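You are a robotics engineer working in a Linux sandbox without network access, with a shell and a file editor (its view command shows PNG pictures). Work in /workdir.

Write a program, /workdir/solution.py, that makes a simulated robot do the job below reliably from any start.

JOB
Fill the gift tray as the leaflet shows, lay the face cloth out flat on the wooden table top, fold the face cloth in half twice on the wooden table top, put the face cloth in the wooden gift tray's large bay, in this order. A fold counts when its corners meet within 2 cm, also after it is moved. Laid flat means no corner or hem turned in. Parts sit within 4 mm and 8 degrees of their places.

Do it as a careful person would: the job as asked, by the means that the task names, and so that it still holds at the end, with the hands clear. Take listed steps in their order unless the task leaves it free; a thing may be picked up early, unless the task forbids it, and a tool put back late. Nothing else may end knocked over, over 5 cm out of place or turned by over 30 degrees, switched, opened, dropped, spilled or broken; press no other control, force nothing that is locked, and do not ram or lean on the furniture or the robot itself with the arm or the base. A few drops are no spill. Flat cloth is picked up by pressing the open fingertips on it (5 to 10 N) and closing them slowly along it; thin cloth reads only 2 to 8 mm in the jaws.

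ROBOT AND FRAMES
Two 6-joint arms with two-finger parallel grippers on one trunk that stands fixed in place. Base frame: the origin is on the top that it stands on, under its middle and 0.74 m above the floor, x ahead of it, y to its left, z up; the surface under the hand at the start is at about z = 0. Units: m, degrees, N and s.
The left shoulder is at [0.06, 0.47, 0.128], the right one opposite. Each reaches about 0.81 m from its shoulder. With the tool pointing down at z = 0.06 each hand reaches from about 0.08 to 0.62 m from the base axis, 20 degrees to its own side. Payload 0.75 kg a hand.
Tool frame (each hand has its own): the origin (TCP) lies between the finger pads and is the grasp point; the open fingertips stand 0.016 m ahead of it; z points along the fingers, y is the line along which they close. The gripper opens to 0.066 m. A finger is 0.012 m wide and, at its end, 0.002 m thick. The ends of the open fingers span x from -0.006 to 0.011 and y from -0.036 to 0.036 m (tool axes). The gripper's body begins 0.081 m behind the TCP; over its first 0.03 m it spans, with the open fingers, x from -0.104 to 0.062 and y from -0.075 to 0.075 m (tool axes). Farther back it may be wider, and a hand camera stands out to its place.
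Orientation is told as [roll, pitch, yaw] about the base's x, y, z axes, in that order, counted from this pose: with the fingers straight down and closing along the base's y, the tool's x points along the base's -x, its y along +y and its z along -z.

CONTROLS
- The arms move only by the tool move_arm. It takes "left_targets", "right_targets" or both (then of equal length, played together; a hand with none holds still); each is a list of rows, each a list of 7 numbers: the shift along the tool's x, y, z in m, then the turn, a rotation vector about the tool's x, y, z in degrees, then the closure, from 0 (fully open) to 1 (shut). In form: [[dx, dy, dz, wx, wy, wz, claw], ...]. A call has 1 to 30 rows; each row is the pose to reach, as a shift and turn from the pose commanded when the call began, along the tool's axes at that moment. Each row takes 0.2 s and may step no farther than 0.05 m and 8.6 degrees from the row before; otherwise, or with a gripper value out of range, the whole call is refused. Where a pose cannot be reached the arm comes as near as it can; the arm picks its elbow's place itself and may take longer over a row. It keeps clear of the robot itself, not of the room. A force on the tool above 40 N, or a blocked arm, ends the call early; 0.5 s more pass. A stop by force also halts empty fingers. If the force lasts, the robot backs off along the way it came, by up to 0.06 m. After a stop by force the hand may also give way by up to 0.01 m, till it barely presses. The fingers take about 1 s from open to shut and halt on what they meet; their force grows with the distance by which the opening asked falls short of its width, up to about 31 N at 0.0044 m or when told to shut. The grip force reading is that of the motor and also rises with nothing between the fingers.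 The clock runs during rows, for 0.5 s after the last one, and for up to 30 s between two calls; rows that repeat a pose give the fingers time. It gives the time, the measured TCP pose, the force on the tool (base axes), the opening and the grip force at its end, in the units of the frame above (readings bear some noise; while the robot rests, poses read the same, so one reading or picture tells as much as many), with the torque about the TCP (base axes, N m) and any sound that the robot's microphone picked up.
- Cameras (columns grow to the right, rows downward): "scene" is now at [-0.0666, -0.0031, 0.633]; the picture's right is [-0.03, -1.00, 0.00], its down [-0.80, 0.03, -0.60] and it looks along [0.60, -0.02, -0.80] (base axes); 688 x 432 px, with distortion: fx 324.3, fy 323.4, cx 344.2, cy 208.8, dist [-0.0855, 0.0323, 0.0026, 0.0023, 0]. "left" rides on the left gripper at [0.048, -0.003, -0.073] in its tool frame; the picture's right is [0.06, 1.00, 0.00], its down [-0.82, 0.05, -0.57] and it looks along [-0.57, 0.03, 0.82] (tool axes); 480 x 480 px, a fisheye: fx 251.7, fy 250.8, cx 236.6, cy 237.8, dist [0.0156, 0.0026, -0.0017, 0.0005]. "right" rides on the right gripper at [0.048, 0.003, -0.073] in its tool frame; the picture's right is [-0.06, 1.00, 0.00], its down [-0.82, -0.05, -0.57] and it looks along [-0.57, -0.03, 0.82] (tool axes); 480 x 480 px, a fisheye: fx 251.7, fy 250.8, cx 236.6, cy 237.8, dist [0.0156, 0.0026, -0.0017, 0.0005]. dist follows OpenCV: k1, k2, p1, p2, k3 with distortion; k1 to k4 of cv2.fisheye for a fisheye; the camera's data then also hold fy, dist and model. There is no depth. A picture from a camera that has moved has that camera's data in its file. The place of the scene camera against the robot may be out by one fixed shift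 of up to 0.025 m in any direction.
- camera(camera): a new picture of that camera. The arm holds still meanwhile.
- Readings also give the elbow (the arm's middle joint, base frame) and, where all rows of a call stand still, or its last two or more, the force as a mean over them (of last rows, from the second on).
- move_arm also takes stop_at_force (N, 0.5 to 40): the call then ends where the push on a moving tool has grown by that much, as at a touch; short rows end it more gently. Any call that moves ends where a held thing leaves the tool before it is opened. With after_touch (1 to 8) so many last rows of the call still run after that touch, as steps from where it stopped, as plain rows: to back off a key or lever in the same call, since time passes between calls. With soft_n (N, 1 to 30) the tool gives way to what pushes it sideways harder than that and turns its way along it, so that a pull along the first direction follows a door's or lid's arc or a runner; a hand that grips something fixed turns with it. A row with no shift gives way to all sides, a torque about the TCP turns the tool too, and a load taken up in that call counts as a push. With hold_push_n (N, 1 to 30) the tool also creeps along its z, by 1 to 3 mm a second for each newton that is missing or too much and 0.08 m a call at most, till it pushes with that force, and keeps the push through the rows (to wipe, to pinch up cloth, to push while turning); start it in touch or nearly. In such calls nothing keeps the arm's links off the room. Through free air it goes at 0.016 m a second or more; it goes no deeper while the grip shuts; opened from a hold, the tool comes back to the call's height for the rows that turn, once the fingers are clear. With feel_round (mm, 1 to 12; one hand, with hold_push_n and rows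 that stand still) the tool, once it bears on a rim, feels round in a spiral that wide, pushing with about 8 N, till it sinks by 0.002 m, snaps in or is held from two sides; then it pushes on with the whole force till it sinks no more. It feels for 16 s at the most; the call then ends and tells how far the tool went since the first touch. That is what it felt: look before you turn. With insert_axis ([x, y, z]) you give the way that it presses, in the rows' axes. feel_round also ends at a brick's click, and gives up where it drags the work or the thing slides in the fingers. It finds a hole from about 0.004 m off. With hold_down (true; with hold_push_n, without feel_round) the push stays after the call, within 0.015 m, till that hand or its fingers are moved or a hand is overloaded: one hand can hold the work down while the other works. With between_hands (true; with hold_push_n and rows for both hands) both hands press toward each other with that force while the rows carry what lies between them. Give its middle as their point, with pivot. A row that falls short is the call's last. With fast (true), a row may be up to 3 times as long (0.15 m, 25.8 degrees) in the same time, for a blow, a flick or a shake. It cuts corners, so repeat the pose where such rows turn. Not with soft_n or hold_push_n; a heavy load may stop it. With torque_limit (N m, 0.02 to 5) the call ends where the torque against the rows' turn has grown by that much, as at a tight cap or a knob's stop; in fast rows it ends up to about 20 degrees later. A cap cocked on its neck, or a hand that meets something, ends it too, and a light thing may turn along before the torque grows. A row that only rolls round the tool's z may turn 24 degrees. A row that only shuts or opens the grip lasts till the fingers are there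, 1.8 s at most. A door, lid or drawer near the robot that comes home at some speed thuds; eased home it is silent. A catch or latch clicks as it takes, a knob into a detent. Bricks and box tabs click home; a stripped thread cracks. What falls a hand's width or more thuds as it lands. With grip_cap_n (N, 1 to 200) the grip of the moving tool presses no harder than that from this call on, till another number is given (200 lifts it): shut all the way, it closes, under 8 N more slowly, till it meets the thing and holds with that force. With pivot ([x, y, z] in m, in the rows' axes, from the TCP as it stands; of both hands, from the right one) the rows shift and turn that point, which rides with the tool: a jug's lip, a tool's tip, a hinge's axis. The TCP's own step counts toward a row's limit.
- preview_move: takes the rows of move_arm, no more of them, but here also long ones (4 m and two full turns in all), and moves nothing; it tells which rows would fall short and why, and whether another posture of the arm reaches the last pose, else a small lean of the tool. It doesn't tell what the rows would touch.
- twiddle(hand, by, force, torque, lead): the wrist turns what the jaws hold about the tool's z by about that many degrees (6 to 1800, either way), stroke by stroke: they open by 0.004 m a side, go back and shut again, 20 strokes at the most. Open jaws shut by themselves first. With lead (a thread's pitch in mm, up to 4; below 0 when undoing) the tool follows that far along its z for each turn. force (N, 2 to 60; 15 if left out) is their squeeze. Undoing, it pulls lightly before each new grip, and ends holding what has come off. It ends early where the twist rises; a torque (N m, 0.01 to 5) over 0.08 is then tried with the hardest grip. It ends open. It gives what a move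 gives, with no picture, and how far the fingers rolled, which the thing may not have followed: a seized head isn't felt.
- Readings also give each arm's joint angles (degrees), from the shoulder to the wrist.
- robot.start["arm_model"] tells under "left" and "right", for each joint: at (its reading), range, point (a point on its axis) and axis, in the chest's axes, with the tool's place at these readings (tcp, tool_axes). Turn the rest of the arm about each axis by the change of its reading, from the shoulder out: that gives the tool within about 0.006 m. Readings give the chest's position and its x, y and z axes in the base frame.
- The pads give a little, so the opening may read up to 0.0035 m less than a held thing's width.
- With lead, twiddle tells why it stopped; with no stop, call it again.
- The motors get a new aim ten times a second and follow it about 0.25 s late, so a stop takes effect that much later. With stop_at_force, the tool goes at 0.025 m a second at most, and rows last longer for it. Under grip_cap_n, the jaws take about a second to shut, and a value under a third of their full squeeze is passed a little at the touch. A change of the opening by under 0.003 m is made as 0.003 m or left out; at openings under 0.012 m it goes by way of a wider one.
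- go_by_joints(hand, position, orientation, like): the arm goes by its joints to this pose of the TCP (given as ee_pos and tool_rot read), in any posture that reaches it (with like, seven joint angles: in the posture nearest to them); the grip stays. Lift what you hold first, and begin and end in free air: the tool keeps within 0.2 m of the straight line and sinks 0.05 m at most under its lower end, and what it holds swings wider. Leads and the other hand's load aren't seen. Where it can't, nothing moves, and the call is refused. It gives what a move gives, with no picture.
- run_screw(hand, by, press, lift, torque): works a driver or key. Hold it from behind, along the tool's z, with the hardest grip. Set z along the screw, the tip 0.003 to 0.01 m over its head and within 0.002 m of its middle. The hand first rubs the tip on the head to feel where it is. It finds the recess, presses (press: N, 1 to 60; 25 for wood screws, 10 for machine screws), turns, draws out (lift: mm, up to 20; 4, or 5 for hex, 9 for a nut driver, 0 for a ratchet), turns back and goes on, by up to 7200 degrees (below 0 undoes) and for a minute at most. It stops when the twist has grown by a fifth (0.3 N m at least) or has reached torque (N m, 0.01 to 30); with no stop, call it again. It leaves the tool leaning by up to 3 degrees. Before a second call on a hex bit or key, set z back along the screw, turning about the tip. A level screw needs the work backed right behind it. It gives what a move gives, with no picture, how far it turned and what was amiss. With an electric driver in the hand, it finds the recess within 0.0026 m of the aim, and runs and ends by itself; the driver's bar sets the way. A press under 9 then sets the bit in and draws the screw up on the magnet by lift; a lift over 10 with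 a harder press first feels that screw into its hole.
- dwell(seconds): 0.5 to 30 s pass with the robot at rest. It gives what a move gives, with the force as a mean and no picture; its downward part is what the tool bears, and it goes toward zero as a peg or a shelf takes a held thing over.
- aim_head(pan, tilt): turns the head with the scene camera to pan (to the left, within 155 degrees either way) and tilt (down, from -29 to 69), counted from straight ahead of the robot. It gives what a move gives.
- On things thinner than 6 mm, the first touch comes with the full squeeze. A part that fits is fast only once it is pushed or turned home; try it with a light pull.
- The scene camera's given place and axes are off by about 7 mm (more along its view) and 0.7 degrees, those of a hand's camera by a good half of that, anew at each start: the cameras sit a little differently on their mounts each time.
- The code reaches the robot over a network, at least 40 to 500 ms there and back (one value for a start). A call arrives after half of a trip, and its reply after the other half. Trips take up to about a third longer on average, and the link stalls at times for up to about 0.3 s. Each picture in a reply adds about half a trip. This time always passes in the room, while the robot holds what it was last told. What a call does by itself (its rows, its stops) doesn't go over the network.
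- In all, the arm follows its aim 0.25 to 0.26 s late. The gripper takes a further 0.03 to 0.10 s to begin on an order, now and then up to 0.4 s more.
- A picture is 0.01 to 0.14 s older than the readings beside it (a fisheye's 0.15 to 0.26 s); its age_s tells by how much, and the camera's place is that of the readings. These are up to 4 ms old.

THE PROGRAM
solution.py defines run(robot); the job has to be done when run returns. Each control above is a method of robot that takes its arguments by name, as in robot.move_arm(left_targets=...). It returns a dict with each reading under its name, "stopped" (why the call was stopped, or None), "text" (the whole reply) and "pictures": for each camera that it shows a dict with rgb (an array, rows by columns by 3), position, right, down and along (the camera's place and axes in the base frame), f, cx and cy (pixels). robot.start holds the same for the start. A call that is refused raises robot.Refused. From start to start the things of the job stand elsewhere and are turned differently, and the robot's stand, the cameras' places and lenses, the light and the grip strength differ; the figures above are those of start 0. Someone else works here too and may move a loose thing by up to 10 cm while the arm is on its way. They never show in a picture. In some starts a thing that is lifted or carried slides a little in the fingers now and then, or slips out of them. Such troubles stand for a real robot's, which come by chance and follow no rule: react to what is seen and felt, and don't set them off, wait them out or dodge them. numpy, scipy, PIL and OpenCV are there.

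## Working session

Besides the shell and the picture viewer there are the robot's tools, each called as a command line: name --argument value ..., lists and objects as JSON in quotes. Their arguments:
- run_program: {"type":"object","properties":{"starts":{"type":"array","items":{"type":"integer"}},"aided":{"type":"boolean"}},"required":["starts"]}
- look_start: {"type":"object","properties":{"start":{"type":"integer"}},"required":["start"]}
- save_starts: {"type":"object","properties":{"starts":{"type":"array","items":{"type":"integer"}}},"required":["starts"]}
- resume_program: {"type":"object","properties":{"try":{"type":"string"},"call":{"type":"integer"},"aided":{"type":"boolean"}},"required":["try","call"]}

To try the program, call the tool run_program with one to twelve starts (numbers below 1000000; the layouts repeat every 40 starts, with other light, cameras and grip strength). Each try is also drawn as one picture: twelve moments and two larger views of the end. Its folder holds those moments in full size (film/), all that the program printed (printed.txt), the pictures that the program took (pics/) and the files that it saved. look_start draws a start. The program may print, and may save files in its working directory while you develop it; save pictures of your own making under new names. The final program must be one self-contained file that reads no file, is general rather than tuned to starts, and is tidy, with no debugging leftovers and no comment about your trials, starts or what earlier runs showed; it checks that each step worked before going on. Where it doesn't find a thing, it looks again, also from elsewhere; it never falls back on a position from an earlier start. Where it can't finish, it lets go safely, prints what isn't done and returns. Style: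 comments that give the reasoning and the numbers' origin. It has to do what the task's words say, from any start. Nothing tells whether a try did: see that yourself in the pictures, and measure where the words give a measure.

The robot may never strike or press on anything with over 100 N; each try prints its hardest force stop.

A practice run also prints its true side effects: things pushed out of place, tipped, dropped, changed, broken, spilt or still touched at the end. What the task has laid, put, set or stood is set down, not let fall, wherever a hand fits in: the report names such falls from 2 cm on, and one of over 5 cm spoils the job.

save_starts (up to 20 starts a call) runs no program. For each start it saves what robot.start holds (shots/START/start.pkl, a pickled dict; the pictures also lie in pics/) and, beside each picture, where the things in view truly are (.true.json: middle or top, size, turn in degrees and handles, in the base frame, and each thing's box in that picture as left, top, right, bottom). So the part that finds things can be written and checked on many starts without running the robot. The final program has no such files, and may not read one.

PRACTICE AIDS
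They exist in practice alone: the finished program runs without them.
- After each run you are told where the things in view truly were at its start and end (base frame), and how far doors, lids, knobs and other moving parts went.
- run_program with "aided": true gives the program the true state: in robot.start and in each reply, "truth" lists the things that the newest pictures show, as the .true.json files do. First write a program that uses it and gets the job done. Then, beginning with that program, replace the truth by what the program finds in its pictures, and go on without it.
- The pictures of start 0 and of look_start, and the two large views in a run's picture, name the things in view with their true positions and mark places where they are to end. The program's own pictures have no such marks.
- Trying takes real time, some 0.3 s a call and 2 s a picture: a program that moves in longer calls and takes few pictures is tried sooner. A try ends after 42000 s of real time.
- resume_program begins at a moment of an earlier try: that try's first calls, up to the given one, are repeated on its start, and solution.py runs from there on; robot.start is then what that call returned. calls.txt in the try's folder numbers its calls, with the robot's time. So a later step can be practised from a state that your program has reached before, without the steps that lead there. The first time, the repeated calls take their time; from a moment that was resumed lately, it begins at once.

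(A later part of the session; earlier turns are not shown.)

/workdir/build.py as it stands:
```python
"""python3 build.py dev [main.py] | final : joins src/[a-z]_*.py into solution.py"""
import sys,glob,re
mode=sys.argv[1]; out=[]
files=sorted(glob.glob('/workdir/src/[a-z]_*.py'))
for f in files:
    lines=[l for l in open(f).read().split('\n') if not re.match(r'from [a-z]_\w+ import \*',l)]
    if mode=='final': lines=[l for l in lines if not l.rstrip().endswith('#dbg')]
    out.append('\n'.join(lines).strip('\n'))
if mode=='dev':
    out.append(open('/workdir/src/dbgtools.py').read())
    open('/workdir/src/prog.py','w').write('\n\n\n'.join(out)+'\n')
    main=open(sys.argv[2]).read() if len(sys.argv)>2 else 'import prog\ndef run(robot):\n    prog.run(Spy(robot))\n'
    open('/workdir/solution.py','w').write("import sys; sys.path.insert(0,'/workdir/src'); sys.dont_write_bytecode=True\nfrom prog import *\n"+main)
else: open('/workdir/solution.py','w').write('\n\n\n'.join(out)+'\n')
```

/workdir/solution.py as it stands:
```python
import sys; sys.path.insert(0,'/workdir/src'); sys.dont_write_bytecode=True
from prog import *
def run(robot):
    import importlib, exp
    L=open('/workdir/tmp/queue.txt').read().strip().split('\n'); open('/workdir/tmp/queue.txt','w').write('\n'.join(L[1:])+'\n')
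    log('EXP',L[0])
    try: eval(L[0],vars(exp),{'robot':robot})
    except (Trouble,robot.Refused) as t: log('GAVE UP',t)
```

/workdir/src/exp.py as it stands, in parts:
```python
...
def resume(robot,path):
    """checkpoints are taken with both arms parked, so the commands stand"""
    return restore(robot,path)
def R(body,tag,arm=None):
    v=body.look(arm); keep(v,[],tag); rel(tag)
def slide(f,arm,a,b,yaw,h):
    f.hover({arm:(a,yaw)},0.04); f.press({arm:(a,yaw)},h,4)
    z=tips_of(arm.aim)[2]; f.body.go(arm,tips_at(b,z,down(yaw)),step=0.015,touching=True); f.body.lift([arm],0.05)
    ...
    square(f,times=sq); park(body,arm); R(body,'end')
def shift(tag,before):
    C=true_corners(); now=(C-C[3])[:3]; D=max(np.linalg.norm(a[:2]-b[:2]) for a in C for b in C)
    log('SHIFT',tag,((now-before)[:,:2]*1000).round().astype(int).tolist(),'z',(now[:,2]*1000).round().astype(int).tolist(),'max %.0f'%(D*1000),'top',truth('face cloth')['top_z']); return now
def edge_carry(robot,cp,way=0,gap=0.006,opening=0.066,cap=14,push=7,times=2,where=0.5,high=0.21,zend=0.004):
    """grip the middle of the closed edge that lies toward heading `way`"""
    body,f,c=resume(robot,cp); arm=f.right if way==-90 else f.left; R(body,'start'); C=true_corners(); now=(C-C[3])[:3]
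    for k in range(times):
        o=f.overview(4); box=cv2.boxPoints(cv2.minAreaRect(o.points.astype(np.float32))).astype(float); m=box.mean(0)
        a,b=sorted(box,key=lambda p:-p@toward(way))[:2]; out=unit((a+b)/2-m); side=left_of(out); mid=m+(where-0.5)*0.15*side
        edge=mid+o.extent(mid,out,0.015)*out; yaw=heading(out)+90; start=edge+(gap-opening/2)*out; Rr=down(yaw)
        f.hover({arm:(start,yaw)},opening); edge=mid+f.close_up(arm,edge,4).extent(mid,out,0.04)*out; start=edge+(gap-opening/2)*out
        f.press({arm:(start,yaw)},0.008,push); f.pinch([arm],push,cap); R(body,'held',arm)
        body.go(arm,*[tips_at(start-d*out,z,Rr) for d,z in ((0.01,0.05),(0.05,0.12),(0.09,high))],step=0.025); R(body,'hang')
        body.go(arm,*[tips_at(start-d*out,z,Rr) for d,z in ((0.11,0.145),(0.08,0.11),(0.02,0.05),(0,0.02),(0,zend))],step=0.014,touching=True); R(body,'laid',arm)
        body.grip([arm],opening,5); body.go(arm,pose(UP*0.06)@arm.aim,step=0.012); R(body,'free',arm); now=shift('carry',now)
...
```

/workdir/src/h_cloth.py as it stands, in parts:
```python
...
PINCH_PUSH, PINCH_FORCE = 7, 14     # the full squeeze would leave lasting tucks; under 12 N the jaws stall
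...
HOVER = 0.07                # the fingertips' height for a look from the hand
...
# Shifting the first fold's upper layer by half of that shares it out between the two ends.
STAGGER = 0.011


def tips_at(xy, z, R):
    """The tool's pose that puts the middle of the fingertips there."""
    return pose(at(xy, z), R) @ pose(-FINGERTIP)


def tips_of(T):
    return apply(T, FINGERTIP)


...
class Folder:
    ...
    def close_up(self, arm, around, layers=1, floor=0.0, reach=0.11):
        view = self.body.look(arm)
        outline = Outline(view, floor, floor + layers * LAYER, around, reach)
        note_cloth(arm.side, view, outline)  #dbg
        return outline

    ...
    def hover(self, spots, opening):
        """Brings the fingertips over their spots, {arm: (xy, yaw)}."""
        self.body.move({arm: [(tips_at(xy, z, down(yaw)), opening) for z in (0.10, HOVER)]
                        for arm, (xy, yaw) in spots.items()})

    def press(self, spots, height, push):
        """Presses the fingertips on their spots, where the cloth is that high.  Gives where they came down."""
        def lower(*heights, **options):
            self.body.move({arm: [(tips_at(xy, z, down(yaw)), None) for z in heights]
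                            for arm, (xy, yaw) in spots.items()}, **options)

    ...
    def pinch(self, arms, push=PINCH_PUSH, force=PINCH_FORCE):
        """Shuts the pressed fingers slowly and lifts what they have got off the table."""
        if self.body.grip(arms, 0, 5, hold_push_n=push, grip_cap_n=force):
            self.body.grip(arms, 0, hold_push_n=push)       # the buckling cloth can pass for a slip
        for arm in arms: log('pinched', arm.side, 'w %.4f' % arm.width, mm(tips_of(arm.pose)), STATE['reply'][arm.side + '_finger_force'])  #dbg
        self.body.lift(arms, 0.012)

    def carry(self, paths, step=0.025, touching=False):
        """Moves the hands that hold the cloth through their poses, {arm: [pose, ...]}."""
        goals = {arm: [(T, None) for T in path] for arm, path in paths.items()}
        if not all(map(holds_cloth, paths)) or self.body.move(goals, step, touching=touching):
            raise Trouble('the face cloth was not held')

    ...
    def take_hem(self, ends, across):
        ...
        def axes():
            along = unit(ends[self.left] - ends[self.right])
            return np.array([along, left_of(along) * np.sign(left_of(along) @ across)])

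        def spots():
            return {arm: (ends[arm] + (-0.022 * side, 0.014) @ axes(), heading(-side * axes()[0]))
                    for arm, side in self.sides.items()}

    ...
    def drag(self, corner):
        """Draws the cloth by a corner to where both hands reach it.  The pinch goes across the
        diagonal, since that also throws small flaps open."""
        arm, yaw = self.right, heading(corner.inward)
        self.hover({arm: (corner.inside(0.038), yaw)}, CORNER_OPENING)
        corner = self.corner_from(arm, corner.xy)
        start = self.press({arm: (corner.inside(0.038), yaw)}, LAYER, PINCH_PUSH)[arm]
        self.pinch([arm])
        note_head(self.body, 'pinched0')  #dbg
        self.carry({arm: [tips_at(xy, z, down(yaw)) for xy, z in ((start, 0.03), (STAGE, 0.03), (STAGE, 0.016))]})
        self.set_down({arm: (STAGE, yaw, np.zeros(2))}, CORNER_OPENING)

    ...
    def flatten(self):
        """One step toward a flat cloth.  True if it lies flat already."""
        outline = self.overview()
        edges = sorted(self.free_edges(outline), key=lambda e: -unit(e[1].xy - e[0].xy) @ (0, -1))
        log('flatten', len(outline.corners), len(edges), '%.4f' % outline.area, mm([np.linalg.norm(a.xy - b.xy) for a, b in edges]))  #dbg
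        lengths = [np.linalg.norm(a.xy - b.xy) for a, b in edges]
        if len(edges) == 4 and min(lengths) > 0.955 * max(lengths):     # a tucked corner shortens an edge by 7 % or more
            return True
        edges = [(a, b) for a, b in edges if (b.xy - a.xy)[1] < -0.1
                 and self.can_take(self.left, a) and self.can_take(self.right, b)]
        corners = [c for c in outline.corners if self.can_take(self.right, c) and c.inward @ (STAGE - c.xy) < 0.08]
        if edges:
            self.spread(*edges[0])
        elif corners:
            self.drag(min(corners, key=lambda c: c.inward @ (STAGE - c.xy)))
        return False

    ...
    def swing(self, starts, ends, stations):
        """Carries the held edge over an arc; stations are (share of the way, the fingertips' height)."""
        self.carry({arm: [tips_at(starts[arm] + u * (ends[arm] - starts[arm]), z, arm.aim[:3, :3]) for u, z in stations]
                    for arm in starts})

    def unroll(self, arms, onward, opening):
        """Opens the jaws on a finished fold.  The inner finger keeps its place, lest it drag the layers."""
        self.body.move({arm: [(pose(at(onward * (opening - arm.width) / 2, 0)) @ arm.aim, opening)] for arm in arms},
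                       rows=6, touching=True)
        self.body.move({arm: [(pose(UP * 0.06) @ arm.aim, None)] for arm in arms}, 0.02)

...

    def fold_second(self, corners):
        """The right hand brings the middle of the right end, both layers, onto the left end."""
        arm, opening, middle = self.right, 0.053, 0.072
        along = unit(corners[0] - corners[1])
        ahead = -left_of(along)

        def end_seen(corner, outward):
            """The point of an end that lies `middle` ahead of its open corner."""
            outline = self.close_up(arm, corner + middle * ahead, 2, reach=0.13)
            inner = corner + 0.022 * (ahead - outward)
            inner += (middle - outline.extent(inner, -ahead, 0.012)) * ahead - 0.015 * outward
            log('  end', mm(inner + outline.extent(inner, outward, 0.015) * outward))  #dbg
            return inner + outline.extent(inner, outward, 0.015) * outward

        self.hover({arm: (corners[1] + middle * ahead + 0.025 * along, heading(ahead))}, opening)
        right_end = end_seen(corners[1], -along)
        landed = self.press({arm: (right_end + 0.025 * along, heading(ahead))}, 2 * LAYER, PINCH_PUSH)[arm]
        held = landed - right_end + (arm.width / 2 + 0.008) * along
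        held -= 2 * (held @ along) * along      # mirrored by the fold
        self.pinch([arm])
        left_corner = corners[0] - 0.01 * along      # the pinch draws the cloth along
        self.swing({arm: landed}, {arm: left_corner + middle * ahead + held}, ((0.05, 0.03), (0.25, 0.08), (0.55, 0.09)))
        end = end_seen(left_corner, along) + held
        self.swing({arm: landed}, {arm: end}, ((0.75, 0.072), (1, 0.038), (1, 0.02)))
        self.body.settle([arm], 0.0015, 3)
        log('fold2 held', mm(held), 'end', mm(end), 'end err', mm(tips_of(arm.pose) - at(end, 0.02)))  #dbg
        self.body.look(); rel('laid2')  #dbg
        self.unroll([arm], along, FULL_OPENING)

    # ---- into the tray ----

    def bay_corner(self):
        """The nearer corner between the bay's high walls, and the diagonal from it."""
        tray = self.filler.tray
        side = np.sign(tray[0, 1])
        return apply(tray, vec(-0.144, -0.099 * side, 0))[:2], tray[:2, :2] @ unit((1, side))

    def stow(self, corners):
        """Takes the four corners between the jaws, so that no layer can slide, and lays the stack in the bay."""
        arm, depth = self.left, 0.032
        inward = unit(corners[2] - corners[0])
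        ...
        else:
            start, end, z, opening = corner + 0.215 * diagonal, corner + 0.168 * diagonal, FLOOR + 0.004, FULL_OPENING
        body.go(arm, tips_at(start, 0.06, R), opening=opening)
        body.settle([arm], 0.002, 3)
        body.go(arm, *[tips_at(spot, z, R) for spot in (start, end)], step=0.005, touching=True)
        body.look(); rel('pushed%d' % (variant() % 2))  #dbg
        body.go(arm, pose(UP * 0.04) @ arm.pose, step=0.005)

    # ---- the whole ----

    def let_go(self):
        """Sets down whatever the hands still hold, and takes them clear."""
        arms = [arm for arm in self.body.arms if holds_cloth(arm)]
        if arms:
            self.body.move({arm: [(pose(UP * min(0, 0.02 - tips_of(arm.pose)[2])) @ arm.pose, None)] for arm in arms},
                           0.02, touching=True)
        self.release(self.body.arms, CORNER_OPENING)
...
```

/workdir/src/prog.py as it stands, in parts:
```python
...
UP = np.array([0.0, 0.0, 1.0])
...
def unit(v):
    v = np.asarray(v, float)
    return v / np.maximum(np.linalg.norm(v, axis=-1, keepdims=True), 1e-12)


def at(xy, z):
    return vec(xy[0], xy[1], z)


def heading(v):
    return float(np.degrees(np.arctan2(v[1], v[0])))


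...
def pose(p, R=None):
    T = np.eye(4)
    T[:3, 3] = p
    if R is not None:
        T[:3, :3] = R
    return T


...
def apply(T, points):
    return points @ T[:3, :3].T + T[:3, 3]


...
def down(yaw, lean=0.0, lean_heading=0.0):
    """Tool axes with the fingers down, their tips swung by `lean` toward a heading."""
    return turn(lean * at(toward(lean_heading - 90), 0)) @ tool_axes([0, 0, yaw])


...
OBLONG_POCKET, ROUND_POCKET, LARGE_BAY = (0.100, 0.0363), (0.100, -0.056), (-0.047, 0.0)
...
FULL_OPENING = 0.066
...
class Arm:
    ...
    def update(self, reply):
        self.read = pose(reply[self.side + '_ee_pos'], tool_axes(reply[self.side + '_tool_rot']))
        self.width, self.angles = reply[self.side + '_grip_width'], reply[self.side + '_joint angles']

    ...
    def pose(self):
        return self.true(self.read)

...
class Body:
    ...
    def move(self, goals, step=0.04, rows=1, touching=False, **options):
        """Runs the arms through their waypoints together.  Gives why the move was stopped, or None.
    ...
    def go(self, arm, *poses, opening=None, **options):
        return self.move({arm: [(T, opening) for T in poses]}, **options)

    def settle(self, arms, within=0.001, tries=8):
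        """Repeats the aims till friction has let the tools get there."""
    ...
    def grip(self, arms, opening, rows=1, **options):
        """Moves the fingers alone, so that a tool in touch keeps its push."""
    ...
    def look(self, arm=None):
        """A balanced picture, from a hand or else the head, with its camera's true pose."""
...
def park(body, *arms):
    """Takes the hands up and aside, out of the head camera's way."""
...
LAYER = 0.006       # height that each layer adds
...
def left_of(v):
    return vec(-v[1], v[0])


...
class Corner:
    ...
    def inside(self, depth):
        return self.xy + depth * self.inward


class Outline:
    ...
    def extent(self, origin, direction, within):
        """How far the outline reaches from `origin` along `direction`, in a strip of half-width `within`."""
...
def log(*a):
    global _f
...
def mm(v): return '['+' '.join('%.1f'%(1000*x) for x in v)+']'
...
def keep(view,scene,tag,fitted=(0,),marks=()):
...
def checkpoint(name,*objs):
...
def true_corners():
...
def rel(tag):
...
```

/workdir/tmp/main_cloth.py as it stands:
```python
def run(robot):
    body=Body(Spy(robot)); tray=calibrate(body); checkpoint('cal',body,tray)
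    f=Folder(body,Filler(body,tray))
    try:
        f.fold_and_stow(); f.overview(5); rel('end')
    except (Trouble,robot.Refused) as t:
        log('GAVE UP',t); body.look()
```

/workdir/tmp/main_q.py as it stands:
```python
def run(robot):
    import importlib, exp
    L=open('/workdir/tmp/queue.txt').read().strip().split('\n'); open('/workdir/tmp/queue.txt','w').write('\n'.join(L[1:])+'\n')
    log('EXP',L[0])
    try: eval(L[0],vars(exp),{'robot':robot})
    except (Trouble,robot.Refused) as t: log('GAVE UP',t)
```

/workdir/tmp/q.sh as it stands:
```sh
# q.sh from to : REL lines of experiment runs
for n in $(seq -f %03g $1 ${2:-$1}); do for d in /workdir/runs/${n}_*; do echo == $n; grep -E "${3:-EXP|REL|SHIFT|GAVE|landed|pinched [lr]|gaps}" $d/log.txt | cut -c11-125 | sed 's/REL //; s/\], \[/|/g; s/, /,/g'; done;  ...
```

```bash
cd /workdir; cat src/a_geom.py src/c_things.py; sed -n 1,255p src/b_fit.py | grep -nE "^def |^class |^    def |\"\"\"" | head -70; cat tmp/kk.py tmp/pp.py; ls runs | tail -30; du -sh runs
```

```text
import cv2
import numpy as np
from scipy.optimize import least_squares
from scipy.spatial.transform import Rotation

# ----------------------------------------------------------------------------
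# Geometry.  Poses are 4 x 4 matrices in the base frame; angles are degrees.
# ----------------------------------------------------------------------------
FINGERS_DOWN = np.diag([-1.0, 1.0, -1.0])     # tool axes at roll = pitch = yaw = 0
UP = np.array([0.0, 0.0, 1.0])


def vec(*values):
    return np.array(values, float)


def unit(v):
    v = np.asarray(v, float)
    return v / np.maximum(np.linalg.norm(v, axis=-1, keepdims=True), 1e-12)


def at(xy, z):
    return vec(xy[0], xy[1], z)


def heading(v):
    return float(np.degrees(np.arctan2(v[1], v[0])))


def toward(angle):
    return vec(np.cos(np.radians(angle)), np.sin(np.radians(angle)))


def wrap(angle, period=360.0):
    return (angle + period / 2) % period - period / 2


def turn(rotvec):
    return Rotation.from_rotvec(rotvec, degrees=True).as_matrix()


def rotvec_of(R):
    return Rotation.from_matrix(R).as_rotvec(degrees=True)


def pose(p, R=None):
    T = np.eye(4)
    T[:3, 3] = p
    if R is not None:
        T[:3, :3] = R
    return T


def flat_pose(xy, z, yaw):
    return pose(at(xy, z), turn(UP * yaw))


def yaw_of(T):
    return heading(T[:2, 0])


def tilt_of(T):
    return float(np.degrees(np.arccos(np.clip(T[2, 2], -1, 1))))


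def apply(T, points):
    return points @ T[:3, :3].T + T[:3, 3]


def nudged(T, d):
    """T shifted by d[:3] and turned about its own origin by d[3:], both in base axes."""
    return pose(T[:3, 3] + d[:3], turn(d[3:6]) @ T[:3, :3])


def offset(T, T0):
    """The d for which nudged(T0, d) is T."""
    return np.r_[T[:3, 3] - T0[:3, 3], rotvec_of(T[:3, :3] @ T0[:3, :3].T)]


def tool_axes(rpy):
    return Rotation.from_euler('xyz', rpy, degrees=True).as_matrix() @ FINGERS_DOWN


def down(yaw, lean=0.0, lean_heading=0.0):
    """Tool axes with the fingers down, their tips swung by `lean` toward a heading."""
    return turn(lean * at(toward(lean_heading - 90), 0)) @ tool_axes([0, 0, yaw])


# ----------------------------------------------------------------------------
# Pictures
# ----------------------------------------------------------------------------
def tints(rgb):
    """Redness and blueness (logs of the ratios to green, blind to shade) and the light."""
    rgb = rgb + 4
    return np.log(rgb[..., 0] / rgb[..., 1]), np.log(rgb[..., 2] / rgb[..., 1]), rgb.max(-1)


class View:
    """One picture with its lens and the pose of its camera."""

    def __init__(self, picture):
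        self.rgb = np.asarray(picture['rgb'], np.float32)
        axes = np.column_stack([picture['right'], picture['down'], picture['along']])
        self.told = pose(picture['position'], Rotation.from_matrix(axes).as_matrix())
        self.T = self.told.copy()
        self.focal = vec(picture['f'], picture.get('fy', picture['f']))
        self.centre = vec(picture['cx'], picture['cy'])
        self.K = np.array([[self.focal[0], 0, self.centre[0]],
                           [0, self.focal[1], self.centre[1]], [0, 0, 1]])
        self.fisheye = 'fish' in str(picture.get('model'))
        self.dist = vec(*picture.get('dist', [0] * 5))

    def project(self, points, T=None):
        """Pixels of base-frame points (far outside the picture if behind the lens)."""
        T = self.T if T is None else T
        c = (points - T[:3, 3]) @ T[:3, :3]
        xy, z = c[..., :2], c[..., 2:]
        if self.fisheye:
            r = np.maximum(np.linalg.norm(xy, axis=-1, keepdims=True), 1e-9)
            a = np.minimum(np.arctan2(r, z), 1.5)
            m = xy / r * a * np.polyval([*self.dist[3::-1], 1], a * a)
        else:
            k1, k2, p1, p2, k3 = self.dist
            xy = np.clip(xy / np.maximum(z, 1e-6), -1.6, 1.6)
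            x, y = xy[..., :1], xy[..., 1:]
            r2 = x * x + y * y
            m = xy * np.polyval([k3, k2, k1, 1], r2) + np.concatenate(
                [2 * p1 * x * y + p2 * (r2 + 2 * x * x), p1 * (r2 + 2 * y * y) + 2 * p2 * x * y], -1)
        return m * self.focal + self.centre

    def rays(self, pixels):
        """Unit directions of pixels in the base frame."""
        pixels = np.asarray(pixels, float).reshape(-1, 1, 2)
        undistort = cv2.fisheye.undistortPoints if self.fisheye else cv2.undistortPoints
        m = undistort(pixels, self.K, self.dist)[:, 0] if len(pixels) else pixels[:, 0]
        return unit(np.column_stack([m, np.ones(len(m))])) @ self.T[:3, :3].T

    def on_level(self, pixels, z):
        """Where the pixels' rays meet the level plane at height z."""
        d, c = self.rays(pixels), self.T[:3, 3]
        return c + d * ((z - c[2]) / np.minimum(d[:, 2:], -1e-3))

    def shows(self, pixels, margin=4):
        h, w = self.rgb.shape[:2]
        u, v = pixels[..., 0], pixels[..., 1]
        inside = (u > margin) & (v > margin) & (u < w - 1 - margin) & (v < h - 1 - margin)
        if self.fisheye:        # the lens's image circle ends 1.07 rad off its axis
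            inside &= np.linalg.norm((pixels - self.centre) / self.focal, axis=-1) < 1.05
        return inside

    def sample(self, pixels, image=None):
        image = self.rgb if image is None else image
        pixels = pixels.astype(np.float32)
        return cv2.remap(image, pixels[..., 0], pixels[..., 1], cv2.INTER_LINEAR,
                         borderMode=cv2.BORDER_REPLICATE)

    def mask(self, test):
        return test(*tints(cv2.GaussianBlur(self.rgb, (0, 0), 0.8))).astype(np.uint8)
from b_fit import *
# ----------------------------------------------------------------------------
# The things of the job.  Sizes and colours (under balanced light) are those of
# the articles themselves, measured in close pictures.
# ----------------------------------------------------------------------------
PALE_WOOD, FELT_PINK = (205, 168, 112), (160, 88, 104)
BROWN, SOAP_PINK, PAPER = (128, 80, 50), (215, 135, 158), (210, 202, 195)
GREEN, SILVER, BLACK = (82, 122, 66), (175, 170, 165), (36, 33, 30)
MIRROR = (0, 0, 0)              # the tin's side shows its surroundings: no colour can be expected


def is_pink(red, blue, light):
    return (red > 0.33) & (blue > -0.08) & (blue < red - 0.1) & (light > 60)


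def is_brown(red, blue, light):
    return (red > 0.37) & (blue < -0.25) & (light > 40) & (light < 175)


def is_green(red, blue, light):
    return (red < -0.1) & (blue < -0.12) & (light > 50)


def is_purple(red, blue, light):
    return (blue > 0.18) & (red > 0.03) & (blue > red + 0.04) & (light > 35)


# Tray frame: origin on the table under its middle, x along it toward the insert,
# y from the round pocket toward the oblong one.
FLOOR, INSERT_TOP, WALL_TOP = 0.006, 0.016, 0.036
OBLONG_POCKET, ROUND_POCKET, LARGE_BAY = (0.100, 0.0363), (0.100, -0.056), (-0.047, 0.0)
TRAY = Model([
    Solid(centred(0.300, 0.210), 0, WALL_TOP, PALE_WOOD,
          holes=[Solid(centred(0.288, 0.198), FLOOR, WALL_TOP, PALE_WOOD)]),
    Solid(rectangle(0.050, 0.056, -0.099, 0.099), FLOOR, 0.020, PALE_WOOD),
    Solid(rectangle(0.056, 0.144, -0.099, 0.099), FLOOR, INSERT_TOP, FELT_PINK,
          holes=[Solid(centred(0.058, 0.088, *OBLONG_POCKET), FLOOR, INSERT_TOP, FELT_PINK),
                 Solid(circle(0.024, *ROUND_POCKET), FLOOR, INSERT_TOP, FELT_PINK)]),
], spacing=0.004, own=is_pink, pivot=(0.100, 0, INSERT_TOP), radius=0.125)

# Part frames: origin under the middle, z out of the printed (or open) top, x across the width.
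SLATS = 0.025                   # height of the dish's slats, on which the soap lies
DISH = Model([Solid(centred(0.0555, 0.085), 0.0047, 0.032, BROWN,
                    holes=[Solid(centred(0.046, 0.074), SLATS, 0.032, BROWN)])],
             own=is_brown, pivot=(0, 0, 0.028), radius=0.062)
SOAP = Model([Solid(centred(0.0426, 0.0705), 0, 0.0256, SOAP_PINK),
              Solid(centred(0.043, 0.0287), 0, 0.0258, PAPER)], own=is_pink, pivot=(0, 0, 0.022), radius=0.054)
TIN = Model([Solid(circle(0.0225), 0, 0.0336, MIRROR), Solid(circle(0.0235), 0.0336, 0.0338, SILVER),
             Solid(circle(0.0201), 0.0338, 0.034, GREEN)], own=is_green, pivot=(0, 0, 0.034), radius=0.036)


def finger_model(width, z0, z1):
    """Both fingers between two depths in the tool frame.  They are wedges that meet at the tips."""
    def section(z, side):
        back = (0.016 - z) / 0.041
        ys = side * (width / 2 + vec(0.004 * back, 0.0017 + 0.0173 * back))
        return rectangle(-0.0019 - 0.0146 * back, 0.008 + 0.0083 * back, ys.min(), ys.max())

    return Model([Solid(section(z0, side), z0, z1, BLACK, top=section(z1, side)) for side in (1, -1)], 0.002)


def search(view, model, areas, yaws, rest, z=0.0, tilt=0.3, rise=0.001, skip=lambda xy: False):
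    """Tries the model on each patch of its colour.  Gives the best pose and its share of edges met."""
    best = (None, 0.0, 0)
    for outline in blobs(view, view.mask(model.own), z + model.pivot[2], *areas)[:6]:
        middle = vec(*cv2.minAreaRect(outline)[0])
        if skip(middle):
            continue
        poses = [flat_pose(middle, z + model.pivot[2], yaw) @ pose(-model.pivot) for yaw in yaws]
        size = model.radius * view.focal[0] / np.linalg.norm(at(middle, z) - view.T[:3, 3])
        for T in match(view, model, poses, rest, 0.6 * size)[:2]:
            result = fit_pose(view, model, T, rest, (0.01, 0.01, rise), tilt, 8,
                              [r for r in (16, 10, 6) if r < size / 4] + [4, 3, 2])
            if result[1] * min(result[2], 40) > best[1] * min(best[2], 40):
                best = result
    return best[:2]
12:class Solid:
13:    """A convex block between two level outlines (counter-clockwise), maybe with holes."""
15:    def __init__(self, foot, z0, z1, colour, top=None, holes=()):
24:    def span(self, origin, dirs):
25:        """Where rays enter and leave the block, and the faces there."""
31:    def hit(self, origin, dirs):
32:        """Range to the block along each ray (inf for a miss) and the upward part of the face hit."""
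41:    def edges(self):
47:def rectangle(x0, x1, y0, y1):
51:def centred(size_x, size_y, x=0.0, y=0.0):
55:def circle(radius, x=0.0, y=0.0):
59:class Model:
60:    """Solids in one frame, with points spread along their edges.
64:    """
66:    def __init__(self, solids, spacing=0.003, own=None, pivot=(0, 0, 0), radius=0.1):
76:def balance(view):
77:    """Scales the picture's channels so that the table has its standard colour."""
90:def render(view, scene, pixels):
91:    """Expected colour (zero where unknown) and range at the pixels for a scene of (model, pose) pairs."""
104:def looks(rgb):
105:    """Hue and a little of the brightness: shadows change the latter, so it counts less."""
109:def visible_edges(view, scene):
110:    """The edge points of the scene's first model that should show as a clean step.
114:    """
137:def find_edges(view, scene, reach):
138:    """Looks up to `reach` pixels across each visible edge point for the step that it should make.
141:    """
170:def fit(views, arrange, spread, reaches, start=0.0):
171:    """Finds the parameters x for which arrange(x), a (camera pose, scene) for each view, matches the pictures.
176:    """
202:def fit_pose(view, model, T, rest, shift, tilt, spin, reaches=(8, 5, 3, 2)):
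203:    """The model's pose near T, with the share and number of its edge points that are met.
206:    """
209:    def placed(x):
217:def match(view, model, poses, rest, reach):
218:    """Coarse search: draws the model in each pose and slides the patch of its own colour
219:    `reach` pixels around.  The poses share one pivot.  Gives them slid home, the best first."""
225:    def grid(cells):
230:    def drawn(scene, cells):
246:def blobs(view, mask, z, smallest, largest):
247:    """The outlines (n x 2, on the level z) of the mask's patches within an area range, largest first."""
import sys,glob,cv2,numpy as np,os
# kk.py run pattern[,pattern] maxcols H : one row per start, pictures in time order
rows=[]; H=int(sys.argv[4]); n=int(sys.argv[3])
for run in sorted(glob.glob(f'/workdir/runs/{sys.argv[1]}*')):
    fs=sorted({f for p in sys.argv[2].split(',') for f in glob.glob(f'{run}/k*{p}.jpg')}); skip=int(sys.argv[5]) if len(sys.argv)>5 else 0; ims=[]
    for f in fs[skip:][:n]:
        im=cv2.imread(f); h,w=im.shape[:2]
        if w!=h: im=im[:int(h*.9),int(w*.3):int(w*.3+h*.9)]
        im=cv2.resize(im,(H,H),interpolation=cv2.INTER_AREA); cv2.putText(im,run.split('start')[-1]+' '+os.path.basename(f)[1:-4],(4,14),0,.45,(0,255,255),1); ims.append(im)
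    rows.append(np.hstack(ims+[np.zeros((H,H,3),np.uint8)]*(n-len(ims))))
cv2.imwrite('/workdir/tmp/m.png',np.vstack(rows))
import sys,glob,cv2,numpy as np,os
sys.path.insert(0,'/workdir/src')
from prog import *
# pp.py cols H run:call[,call] ... : raw pictures by call number
cols,H=int(sys.argv[1]),int(sys.argv[2]); ims=[]
for spec in sys.argv[3:]:
    run,calls=spec.split(':'); R=records(run+'/../'+run if False else run) if False else None
    f=open('/workdir/runs/%s/rec.pkl'%run,'rb'); R=[]
    while True:
        try: R.append(pickle.load(f))
        except EOFError: break
    for c in calls.split(','):
        c=int(c); c=min((i for i in range(1,len(R)) if R[i][0]=='camera'),key=lambda i:abs(i-c))
        (name,p),=[(n,p) for n,p in R[c][2]['pictures'].items() if n==R[c][1]['camera']]
        im=np.asarray(p['rgb'],np.uint8)[:,:,::-1].copy(); v=View(p)
        if name=='scene':
            m=cv2.morphologyEx(balance(v).mask(is_purple),cv2.MORPH_OPEN,np.ones((3,3))); ys,xs=np.nonzero(m); x,y=int(np.median(xs)),int(np.median(ys)); r=110
            im=cv2.copyMakeBorder(im,r,r,r,r,0)[y:y+2*r,x:x+2*r]
        else: im=cv2.rotate(im,cv2.ROTATE_180)[::-1,::-1].copy()
        im=cv2.resize(im,(H,H),interpolation=cv2.INTER_CUBIC); cv2.putText(im,'%s %d %s'%(run[-7:].split('t')[-1],c,name),(4,16),0,.55,(0,255,255),2); ims.append(im)
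while len(ims)%cols: ims.append(np.zeros_like(ims[0]))
cv2.imwrite('/workdir/tmp/m.png',np.vstack([np.hstack(ims[i:i+cols]) for i in range(0,len(ims),cols)]))
038_start20
038_start25
038_start3
038_start33
038_start36
038_start4
038_start7
039_start7
040_start7
041_start12
042_start3
043_start3
044_start3
045_start12
046_start12
047_start3
048_start12
049_start3
050_start12
051_start3
052_start3
053_start12
054_start12
055_start3
056_start12
057_start3
058_start12
059_start3
060_start3
061_start3
3.1G	runs
```

View /workdir/start0/pics/000_scene.png

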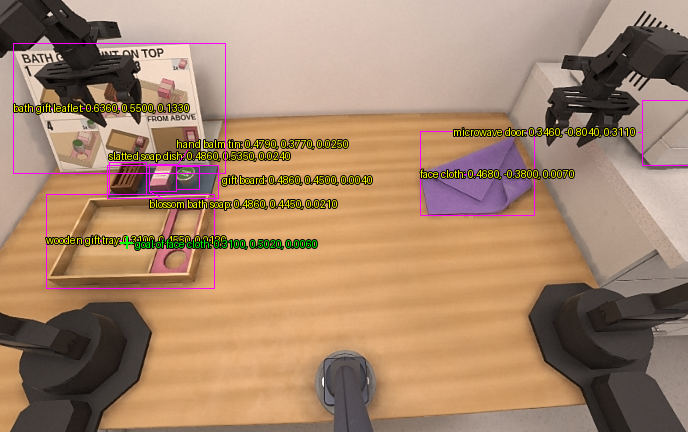

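```bash
cd /workdir; cp src/h_cloth.py tmp/h_cloth_061.py; python3 - <<'E'
import re
s=open('src/h_cloth.py').read()
# spots carry axes instead of a yaw
s=s.replace('''        """Brings the fingertips over their spots, {arm: (xy, yaw)}."""
        self.body.move({arm: [(tips_at(xy, z, down(yaw)), opening) for z in (0.10, HOVER)]
                        for arm, (xy, yaw) in spots.items()})''','''        """Brings the fingertips over their spots, {arm: (xy, tool axes)}."""
        self.body.move({arm: [(tips_at(xy, z, R), opening) for z in (0.10, HOVER)] for arm, (xy, R) in spots.items()})''')
s=s.replace('''            self.body.move({arm: [(tips_at(xy, z, down(yaw)), None) for z in heights]
                            for arm, (xy, yaw) in spots.items()}, **options)''','''            self.body.move({arm: [(tips_at(xy, z, R), None) for z in heights] for arm, (xy, R) in spots.items()},
                           **options)''')
s=s.replace("@ axes(), heading(-side * axes()[0]))","@ axes(), down(heading(-side * axes()[0])))")
s=s.replace("self.hover({arm: (corner.inside(0.038), yaw)}","self.hover({arm: (corner.inside(0.038), down(yaw))}")
s=s.replace("self.press({arm: (corner.inside(0.038), yaw)}","self.press({arm: (corner.inside(0.038), down(yaw))}")
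s=s.replace("> 0.955 * max(lengths):     # a tucked corner shortens an edge by 7 % or more","> 0.93 * max(lengths):     # a tucked corner shortens an edge by more")
a=s.index("    def fold_second(self"); b=s.index("    # ---- the whole ----")
s=s[:a]+'''    def fold_second(self, corners):
        """The right hand brings the middle of the right end, both layers, onto the left end."""
        arm, opening, middle = self.right, 0.048, 0.072
        along = unit(corners[0] - corners[1])
        ahead = -left_of(along)

        def end_seen(corner, outward):
            """The point of an end that lies `middle` ahead of its open corner."""
            outline = self.close_up(arm, corner + middle * ahead, 2, reach=0.13)
            inner = corner + 0.022 * (ahead - outward)
            inner += (middle - outline.extent(inner, -ahead, 0.012)) * ahead - 0.015 * outward
            log('  end', mm(inner + outline.extent(inner, outward, 0.015) * outward))  #dbg
            return inner + outline.extent(inner, outward, 0.015) * outward

        self.hover({arm: (corners[1] + middle * ahead + 0.02 * along, down(heading(ahead)))}, opening)
        right_end = end_seen(corners[1], -along)
        rolled = down(heading(ahead), 7, heading(along))
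        landed = self.press({arm: (right_end + 0.02 * along, rolled)}, LAYER, PINCH_PUSH)[arm]
        held = landed - right_end + (arm.width / 2 + 0.013) * along
        held += (0.003 * ahead - 2 * (held @ along) * along)      # mirrored by the fold
        self.pinch([arm])
        left_corner = corners[0] - 0.01 * along      # the pinch draws the cloth along
        self.swing({arm: landed}, {arm: left_corner + middle * ahead + held}, ((0.05, 0.03), (0.25, 0.08), (0.55, 0.09)))
        end = end_seen(left_corner, along) + held
        self.swing({arm: landed}, {arm: end}, ((0.75, 0.072), (1, 0.038), (1, 0.02)))
        self.body.settle([arm], 0.0015, 3)
        log('fold2 held', mm(held), 'end', mm(end), 'end err', mm(tips_of(arm.pose) - at(end, 0.02)))  #dbg
        self.body.look(); rel('laid2')  #dbg
        self.unroll([arm], along, FULL_OPENING)

    # ---- into the tray ----

    def bay(self):
        """The middle of the large bay, and the way across it that leads ahead."""
        tray = self.filler.tray
        return apply(tray, at(LARGE_BAY, 0))[:2], tray[:2, 1] * np.sign(tray[0, 1])

    def stow(self, corners):
        """The left hand pinches the far edge, where the layers hang together, and lays the stack in the bay."""
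        arm, aside = self.left, 0.022

        def way(xy, ahead, *stations):
            """Poses by how far back of xy and how high the fingertips are.  The hand is rolled, so that
            the outer finger is on the table when the inner one is on the stack."""
            return [tips_at(xy - back * ahead, z, down(heading(ahead) - 90, 14, heading(-ahead))) for back, z in stations]

        ahead = unit(corners[2] + corners[3] - corners[0] - corners[1])
        middle = corners.mean(0) + aside * left_of(ahead)
        self.hover({arm: (middle + 0.05 * ahead, down(heading(ahead) - 90))}, FULL_OPENING)
        start = middle + (self.close_up(arm, middle + 0.075 * ahead, 4).extent(middle, ahead, 0.04) - 0.026) * ahead
        self.press({arm: (start, way(start, ahead, (0, 0))[0][:3, :3])}, 0.009, PINCH_PUSH)
        self.pinch([arm])
        bay, onward = self.bay()
        end = bay + OVER * onward + aside * left_of(onward)
        self.carry({arm: way(start, ahead, (0.01, 0.05), (0.06, 0.11), (0.10, 0.20)) + way(end, onward, (LANDING[0][0], 0.20))})
        self.body.look(); rel('hang')  #dbg
        self.carry({arm: way(end, onward, *LANDING)}, 0.016, touching=True)
        keep(self.body.look(), [], 'laid'); rel('laid'); log('  bay', mm(bay), 'tips', mm(tips_of(arm.pose)), 'w %.4f' % arm.width)  #dbg
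        self.body.grip([arm], FULL_OPENING, 5)
        self.body.go(arm, pose(UP * 0.06) @ arm.aim, step=0.012)
        keep(self.body.look(arm), [], 'stowed'); rel('stowed'); checkpoint('stowed', self.body, self)  #dbg

'''+s[b:]
s=s.replace("STAGGER = 0.011\n","STAGGER = 0.011\nOVER = 0.018\nLANDING = ((0.15, 0.155), (0.14, 0.12), (0.078, 0.09), (0.031, 0.05), (0.008, 0.026), (0, 0.018))\n")
open('src/h_cloth.py','w').write(s)
s=open('src/exp.py').read()
a=s.index("def slide("); b=s.index("def shift(")
open('tmp/exp_061.py','w').write(s)
s=s[:a]+s[b:s.index("def edge_carry")]+'''import prog
def stow(robot,cp,**k):
    body,f,c=resume(robot,cp); vars(prog).update(k); R(body,'start'); C=true_corners(); now=(C-C[3])[:3]
    f.stow(c); shift('stow',now); park(body,f.left); R(body,'end')
'''
open('src/exp.py','w').write(s)
E
python3 build.py dev tmp/main_q.py; cat > tmp/queue.txt <<'E'
stow(robot,'038_start12/cp_step2.pkl')
stow(robot,'038_start3/cp_step2.pkl')
E
python3 -c "import sys; sys.path.insert(0,'src'); import prog, exp"
```

```text
(no output)
```

resume_program --try "038_start12" --call 155 --aided true

```text
start 12: the program ran to its end; ended at 291 s after 24 calls; force stops 0; side effects: none; picture: runs/062_start12/film.png
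truly, at the start (base frame, m): wooden gift tray middle [0.316, 0.44, 0.018], turned -90.0 degrees; slatted soap dish middle [0.486, 0.535, 0.024], turned -90.0 degrees; blossom bath soap middle [0.487, 0.47, 0.021], turned 89.0 degrees; hand balm tin middle [0.466, 0.306, 0.023], turned -118.0 degrees; face cloth middle [0.471, -0.358, 0.007], its own corners [[0.455, -0.408, 0.008], [0.614, -0.511, 0.024], [0.387, -0.327, 0.008], [0.363, -0.189, 0.003]], 62% lying open; wooden table top top [0.346, 0.12, 0.0], turned -90.0 degrees; wooden gift tray's large bay top [0.316, 0.487, 0.006], turned -90.0 degrees; gift board middle [0.486, 0.45, 0.004], turned -90.0 degrees; bath gift leaflet middle [0.647, 0.534, 0.133], turned -89.0 degrees
truly, at the end (base frame, m): wooden gift tray middle [0.316, 0.44, 0.018], turned -90.0 degrees; slatted soap dish middle [0.486, 0.535, 0.024], turned -90.0 degrees; blossom bath soap middle [0.487, 0.47, 0.021], turned 89.0 degrees; hand balm tin middle [0.466, 0.306, 0.023], turned -118.0 degrees; face cloth middle [0.291, 0.497, 0.019], its own corners [[0.229, 0.565, 0.031], [0.22, 0.574, 0.024], [0.223, 0.573, 0.016], [0.22, 0.564, 0.009]], 26% lying open; wooden table top top [0.346, 0.12, 0.0], turned -90.0 degrees; wooden gift tray's large bay top [0.316, 0.487, 0.006], turned -90.0 degrees; microwave door middle [0.346, -0.804, 0.311], turned to 0.0 degrees (shut 0.0, open 100.0); gift board middle [0.486, 0.45, 0.004], turned -90.0 degrees; bath gift leaflet middle [0.647, 0.534, 0.133], turned -89.0 degrees
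truly, parts that move: microwave door turns from 0 (shut) to 100 (open) degrees: 0 at the start, 0 to 0 on the way, 0 at the end
```

resume_program --try "038_start3" --call 153 --aided true

```text
start 3: the program ran to its end; ended at 267 s after 24 calls; force stops 0; side effects: none; picture: runs/063_start3/film.png
truly, at the start (base frame, m): wooden gift tray middle [0.316, 0.44, 0.018], turned -90.0 degrees; slatted soap dish middle [0.485, 0.568, 0.024], turned -19.0 degrees; blossom bath soap middle [0.486, 0.445, 0.021], turned -90.0 degrees; hand balm tin middle [0.486, 0.36, 0.025], turned -90.0 degrees; face cloth middle [0.404, -0.328, 0.007], its own corners [[0.391, -0.378, 0.008], [0.556, -0.472, 0.024], [0.319, -0.301, 0.008], [0.287, -0.164, 0.003]], 62% lying open; wooden table top top [0.346, 0.12, 0.0], turned -90.0 degrees; wooden gift tray's large bay top [0.316, 0.487, 0.006], turned -90.0 degrees; gift board middle [0.486, 0.45, 0.004], turned -90.0 degrees
truly, at the end (base frame, m): wooden gift tray middle [0.316, 0.44, 0.018], turned -90.0 degrees; slatted soap dish middle [0.485, 0.568, 0.024], turned -19.0 degrees; blossom bath soap middle [0.486, 0.445, 0.021], turned -90.0 degrees; hand balm tin middle [0.486, 0.36, 0.025], turned -90.0 degrees; face cloth middle [0.292, 0.493, 0.019], its own corners [[0.225, 0.566, 0.033], [0.232, 0.576, 0.023], [0.225, 0.572, 0.017], [0.222, 0.563, 0.009]], 26% lying open; wooden table top top [0.346, 0.12, 0.0], turned -90.0 degrees; wooden gift tray's large bay top [0.316, 0.487, 0.006], turned -90.0 degrees; microwave door middle [0.346, -0.804, 0.311], turned to 0.0 degrees (shut 0.0, open 100.0); gift board middle [0.486, 0.45, 0.004], turned -90.0 degrees; bath gift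 leaflet middle [0.642, 0.558, 0.133], turned -89.0 degrees; top left sink unit drawer middle [0.375, -0.891, 0.047], slid to 0.0 (shut 0.0, open 0.475)
truly, parts that move: microwave door turns from 0 (shut) to 100 (open) degrees: 0 at the start, 0 to 0 on the way, 0 at the end; microwave turntable turns from 0 (shut) to 90 (open) degrees: 0 at the start, 0 to 0 on the way, 0 at the end; top left sink unit drawer slides from 0 (shut) to 475 (open) mm: 0 at the start, 0 to 0 on the way, 0 at the end
```

```bash
cd /workdir; sh tmp/q.sh 62 63 'EXP|REL|SHIFT|GAVE|landed|pinched [lr]|bay'; python3 tmp/kk.py '06[23]_' laid,stowed,end 3 420
```

```text
== 062
EXP stow(robot,'038_start12/cp_step2.pkl')
start [[-1,2,21|-5,14,12|-1,10,6]] [184.0 67.0 3.0] max 15 top 0.041 0.28
landed left [1.1 -2.9 9.0] [2.3,-1.5,13.2]
pinched left w 0.0197 [289.2 15.3 8.0] 10.3
hang [[-44,3,26|-32,9,10|-14,7,10]] [199.0 566.0 96.0] max 44 top 0.25 0.12
laid [[13,3,24|1,9,15|5,8,7]] [233.0 567.0 9.0] max 13 top 0.064 0.23
  bay [315.6 484.7] tips [333.7 507.6 18.4] w 0.0138
stowed [[9,1,22|0,10,15|3,9,7]] [220.0 564.0 9.0] max 13 top 0.048 0.26
SHIFT stow [[10,-1|5,-4|4,-1]] z [22,15,7] max 13 top 0.048
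end [[9,1,22|0,10,15|3,9,7]] [220.0 564.0 9.0] max 13 top 0.048 0.26
== 063
EXP stow(robot,'038_start3/cp_step2.pkl')
start [[1,6,21|5,14,13|1,13,7]] [174.0 57.0 3.0] max 15 top 0.039 0.27
landed left [1.1 -1.1 8.8] [1.9,-1.6,13.5]
pinched left w 0.0168 [289.6 12.1 8.8] 12.1
hang [[-43,19,30|-31,21,23|-12,16,10]] [204.0 555.0 95.0] max 47 top 0.257 0.13
laid [[4,3,26|10,12,14|3,9,8]] [240.0 567.0 9.0] max 16 top 0.072 0.23
  bay [319.1 486.9] tips [336.9 509.3 17.5] w 0.0132
stowed [[3,3,24|10,13,14|3,9,8]] [222.0 563.0 9.0] max 16 top 0.043 0.26
SHIFT stow [[2,-3|5,-1|2,-4]] z [24,14,8] max 16 top 0.043
end [[3,3,24|10,13,14|3,9,8]] [222.0 563.0 9.0] max 16 top 0.043 0.26
```

View /workdir/tmp/m.png

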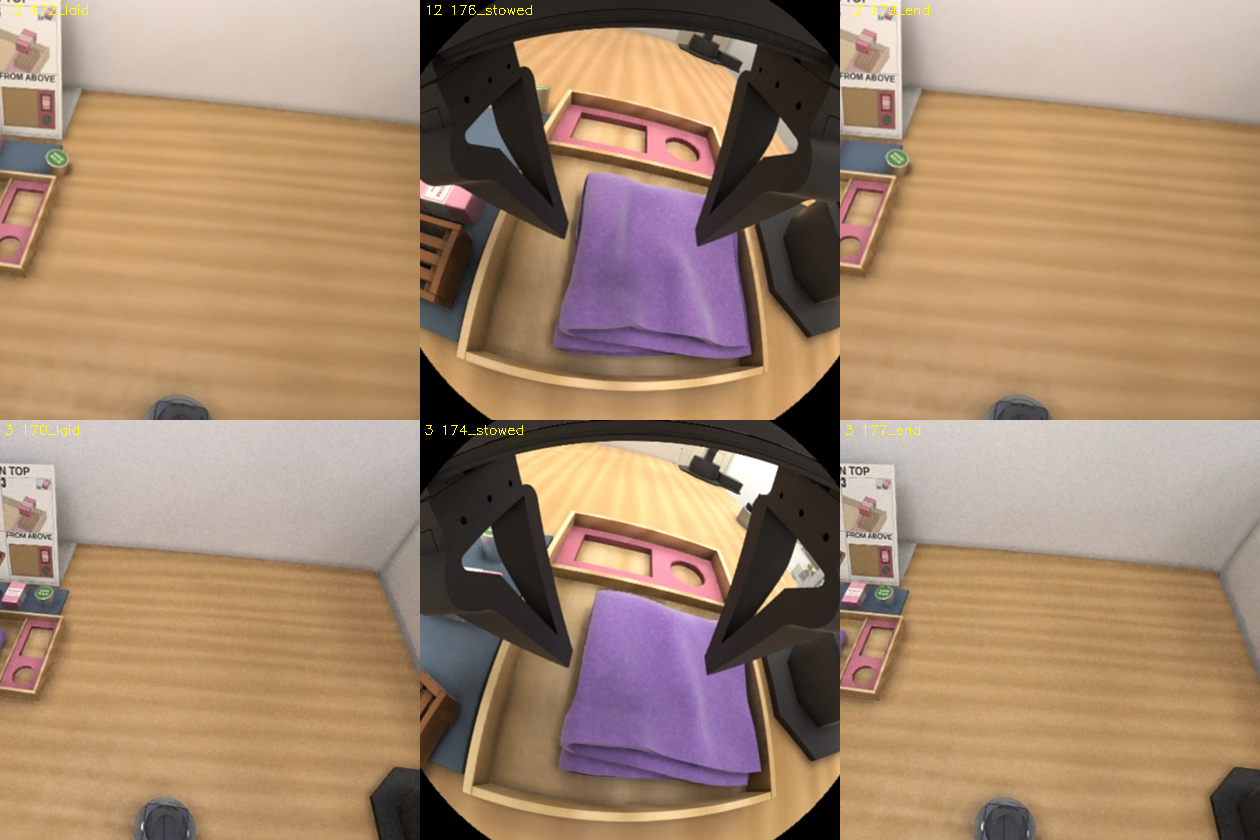

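```bash
cd /workdir; python3 - <<'E'
s=open('src/h_cloth.py').read()
s=s.replace("OVER = 0.018","OVER = 0.028")
s=s.replace('''        self.body.grip([arm], FULL_OPENING, 5)
        self.body.go(arm, pose(UP * 0.06) @ arm.aim, step=0.012)
''','''        self.body.go(arm, *way(end, onward, (-0.008, 0.02)), opening=FULL_OPENING, rows=6, touching=True)
        self.body.go(arm, pose(UP * 0.06) @ arm.aim, step=0.012)
''')
open('src/h_cloth.py','w').write(s)
E
python3 build.py dev tmp/main_cloth.py; rm -rf runs/04[0-9]_* runs/05[0-9]_*; df -h /workdir | tail -1
```

```text
/dev/vda        252G  4.4G   77G   6% /
```

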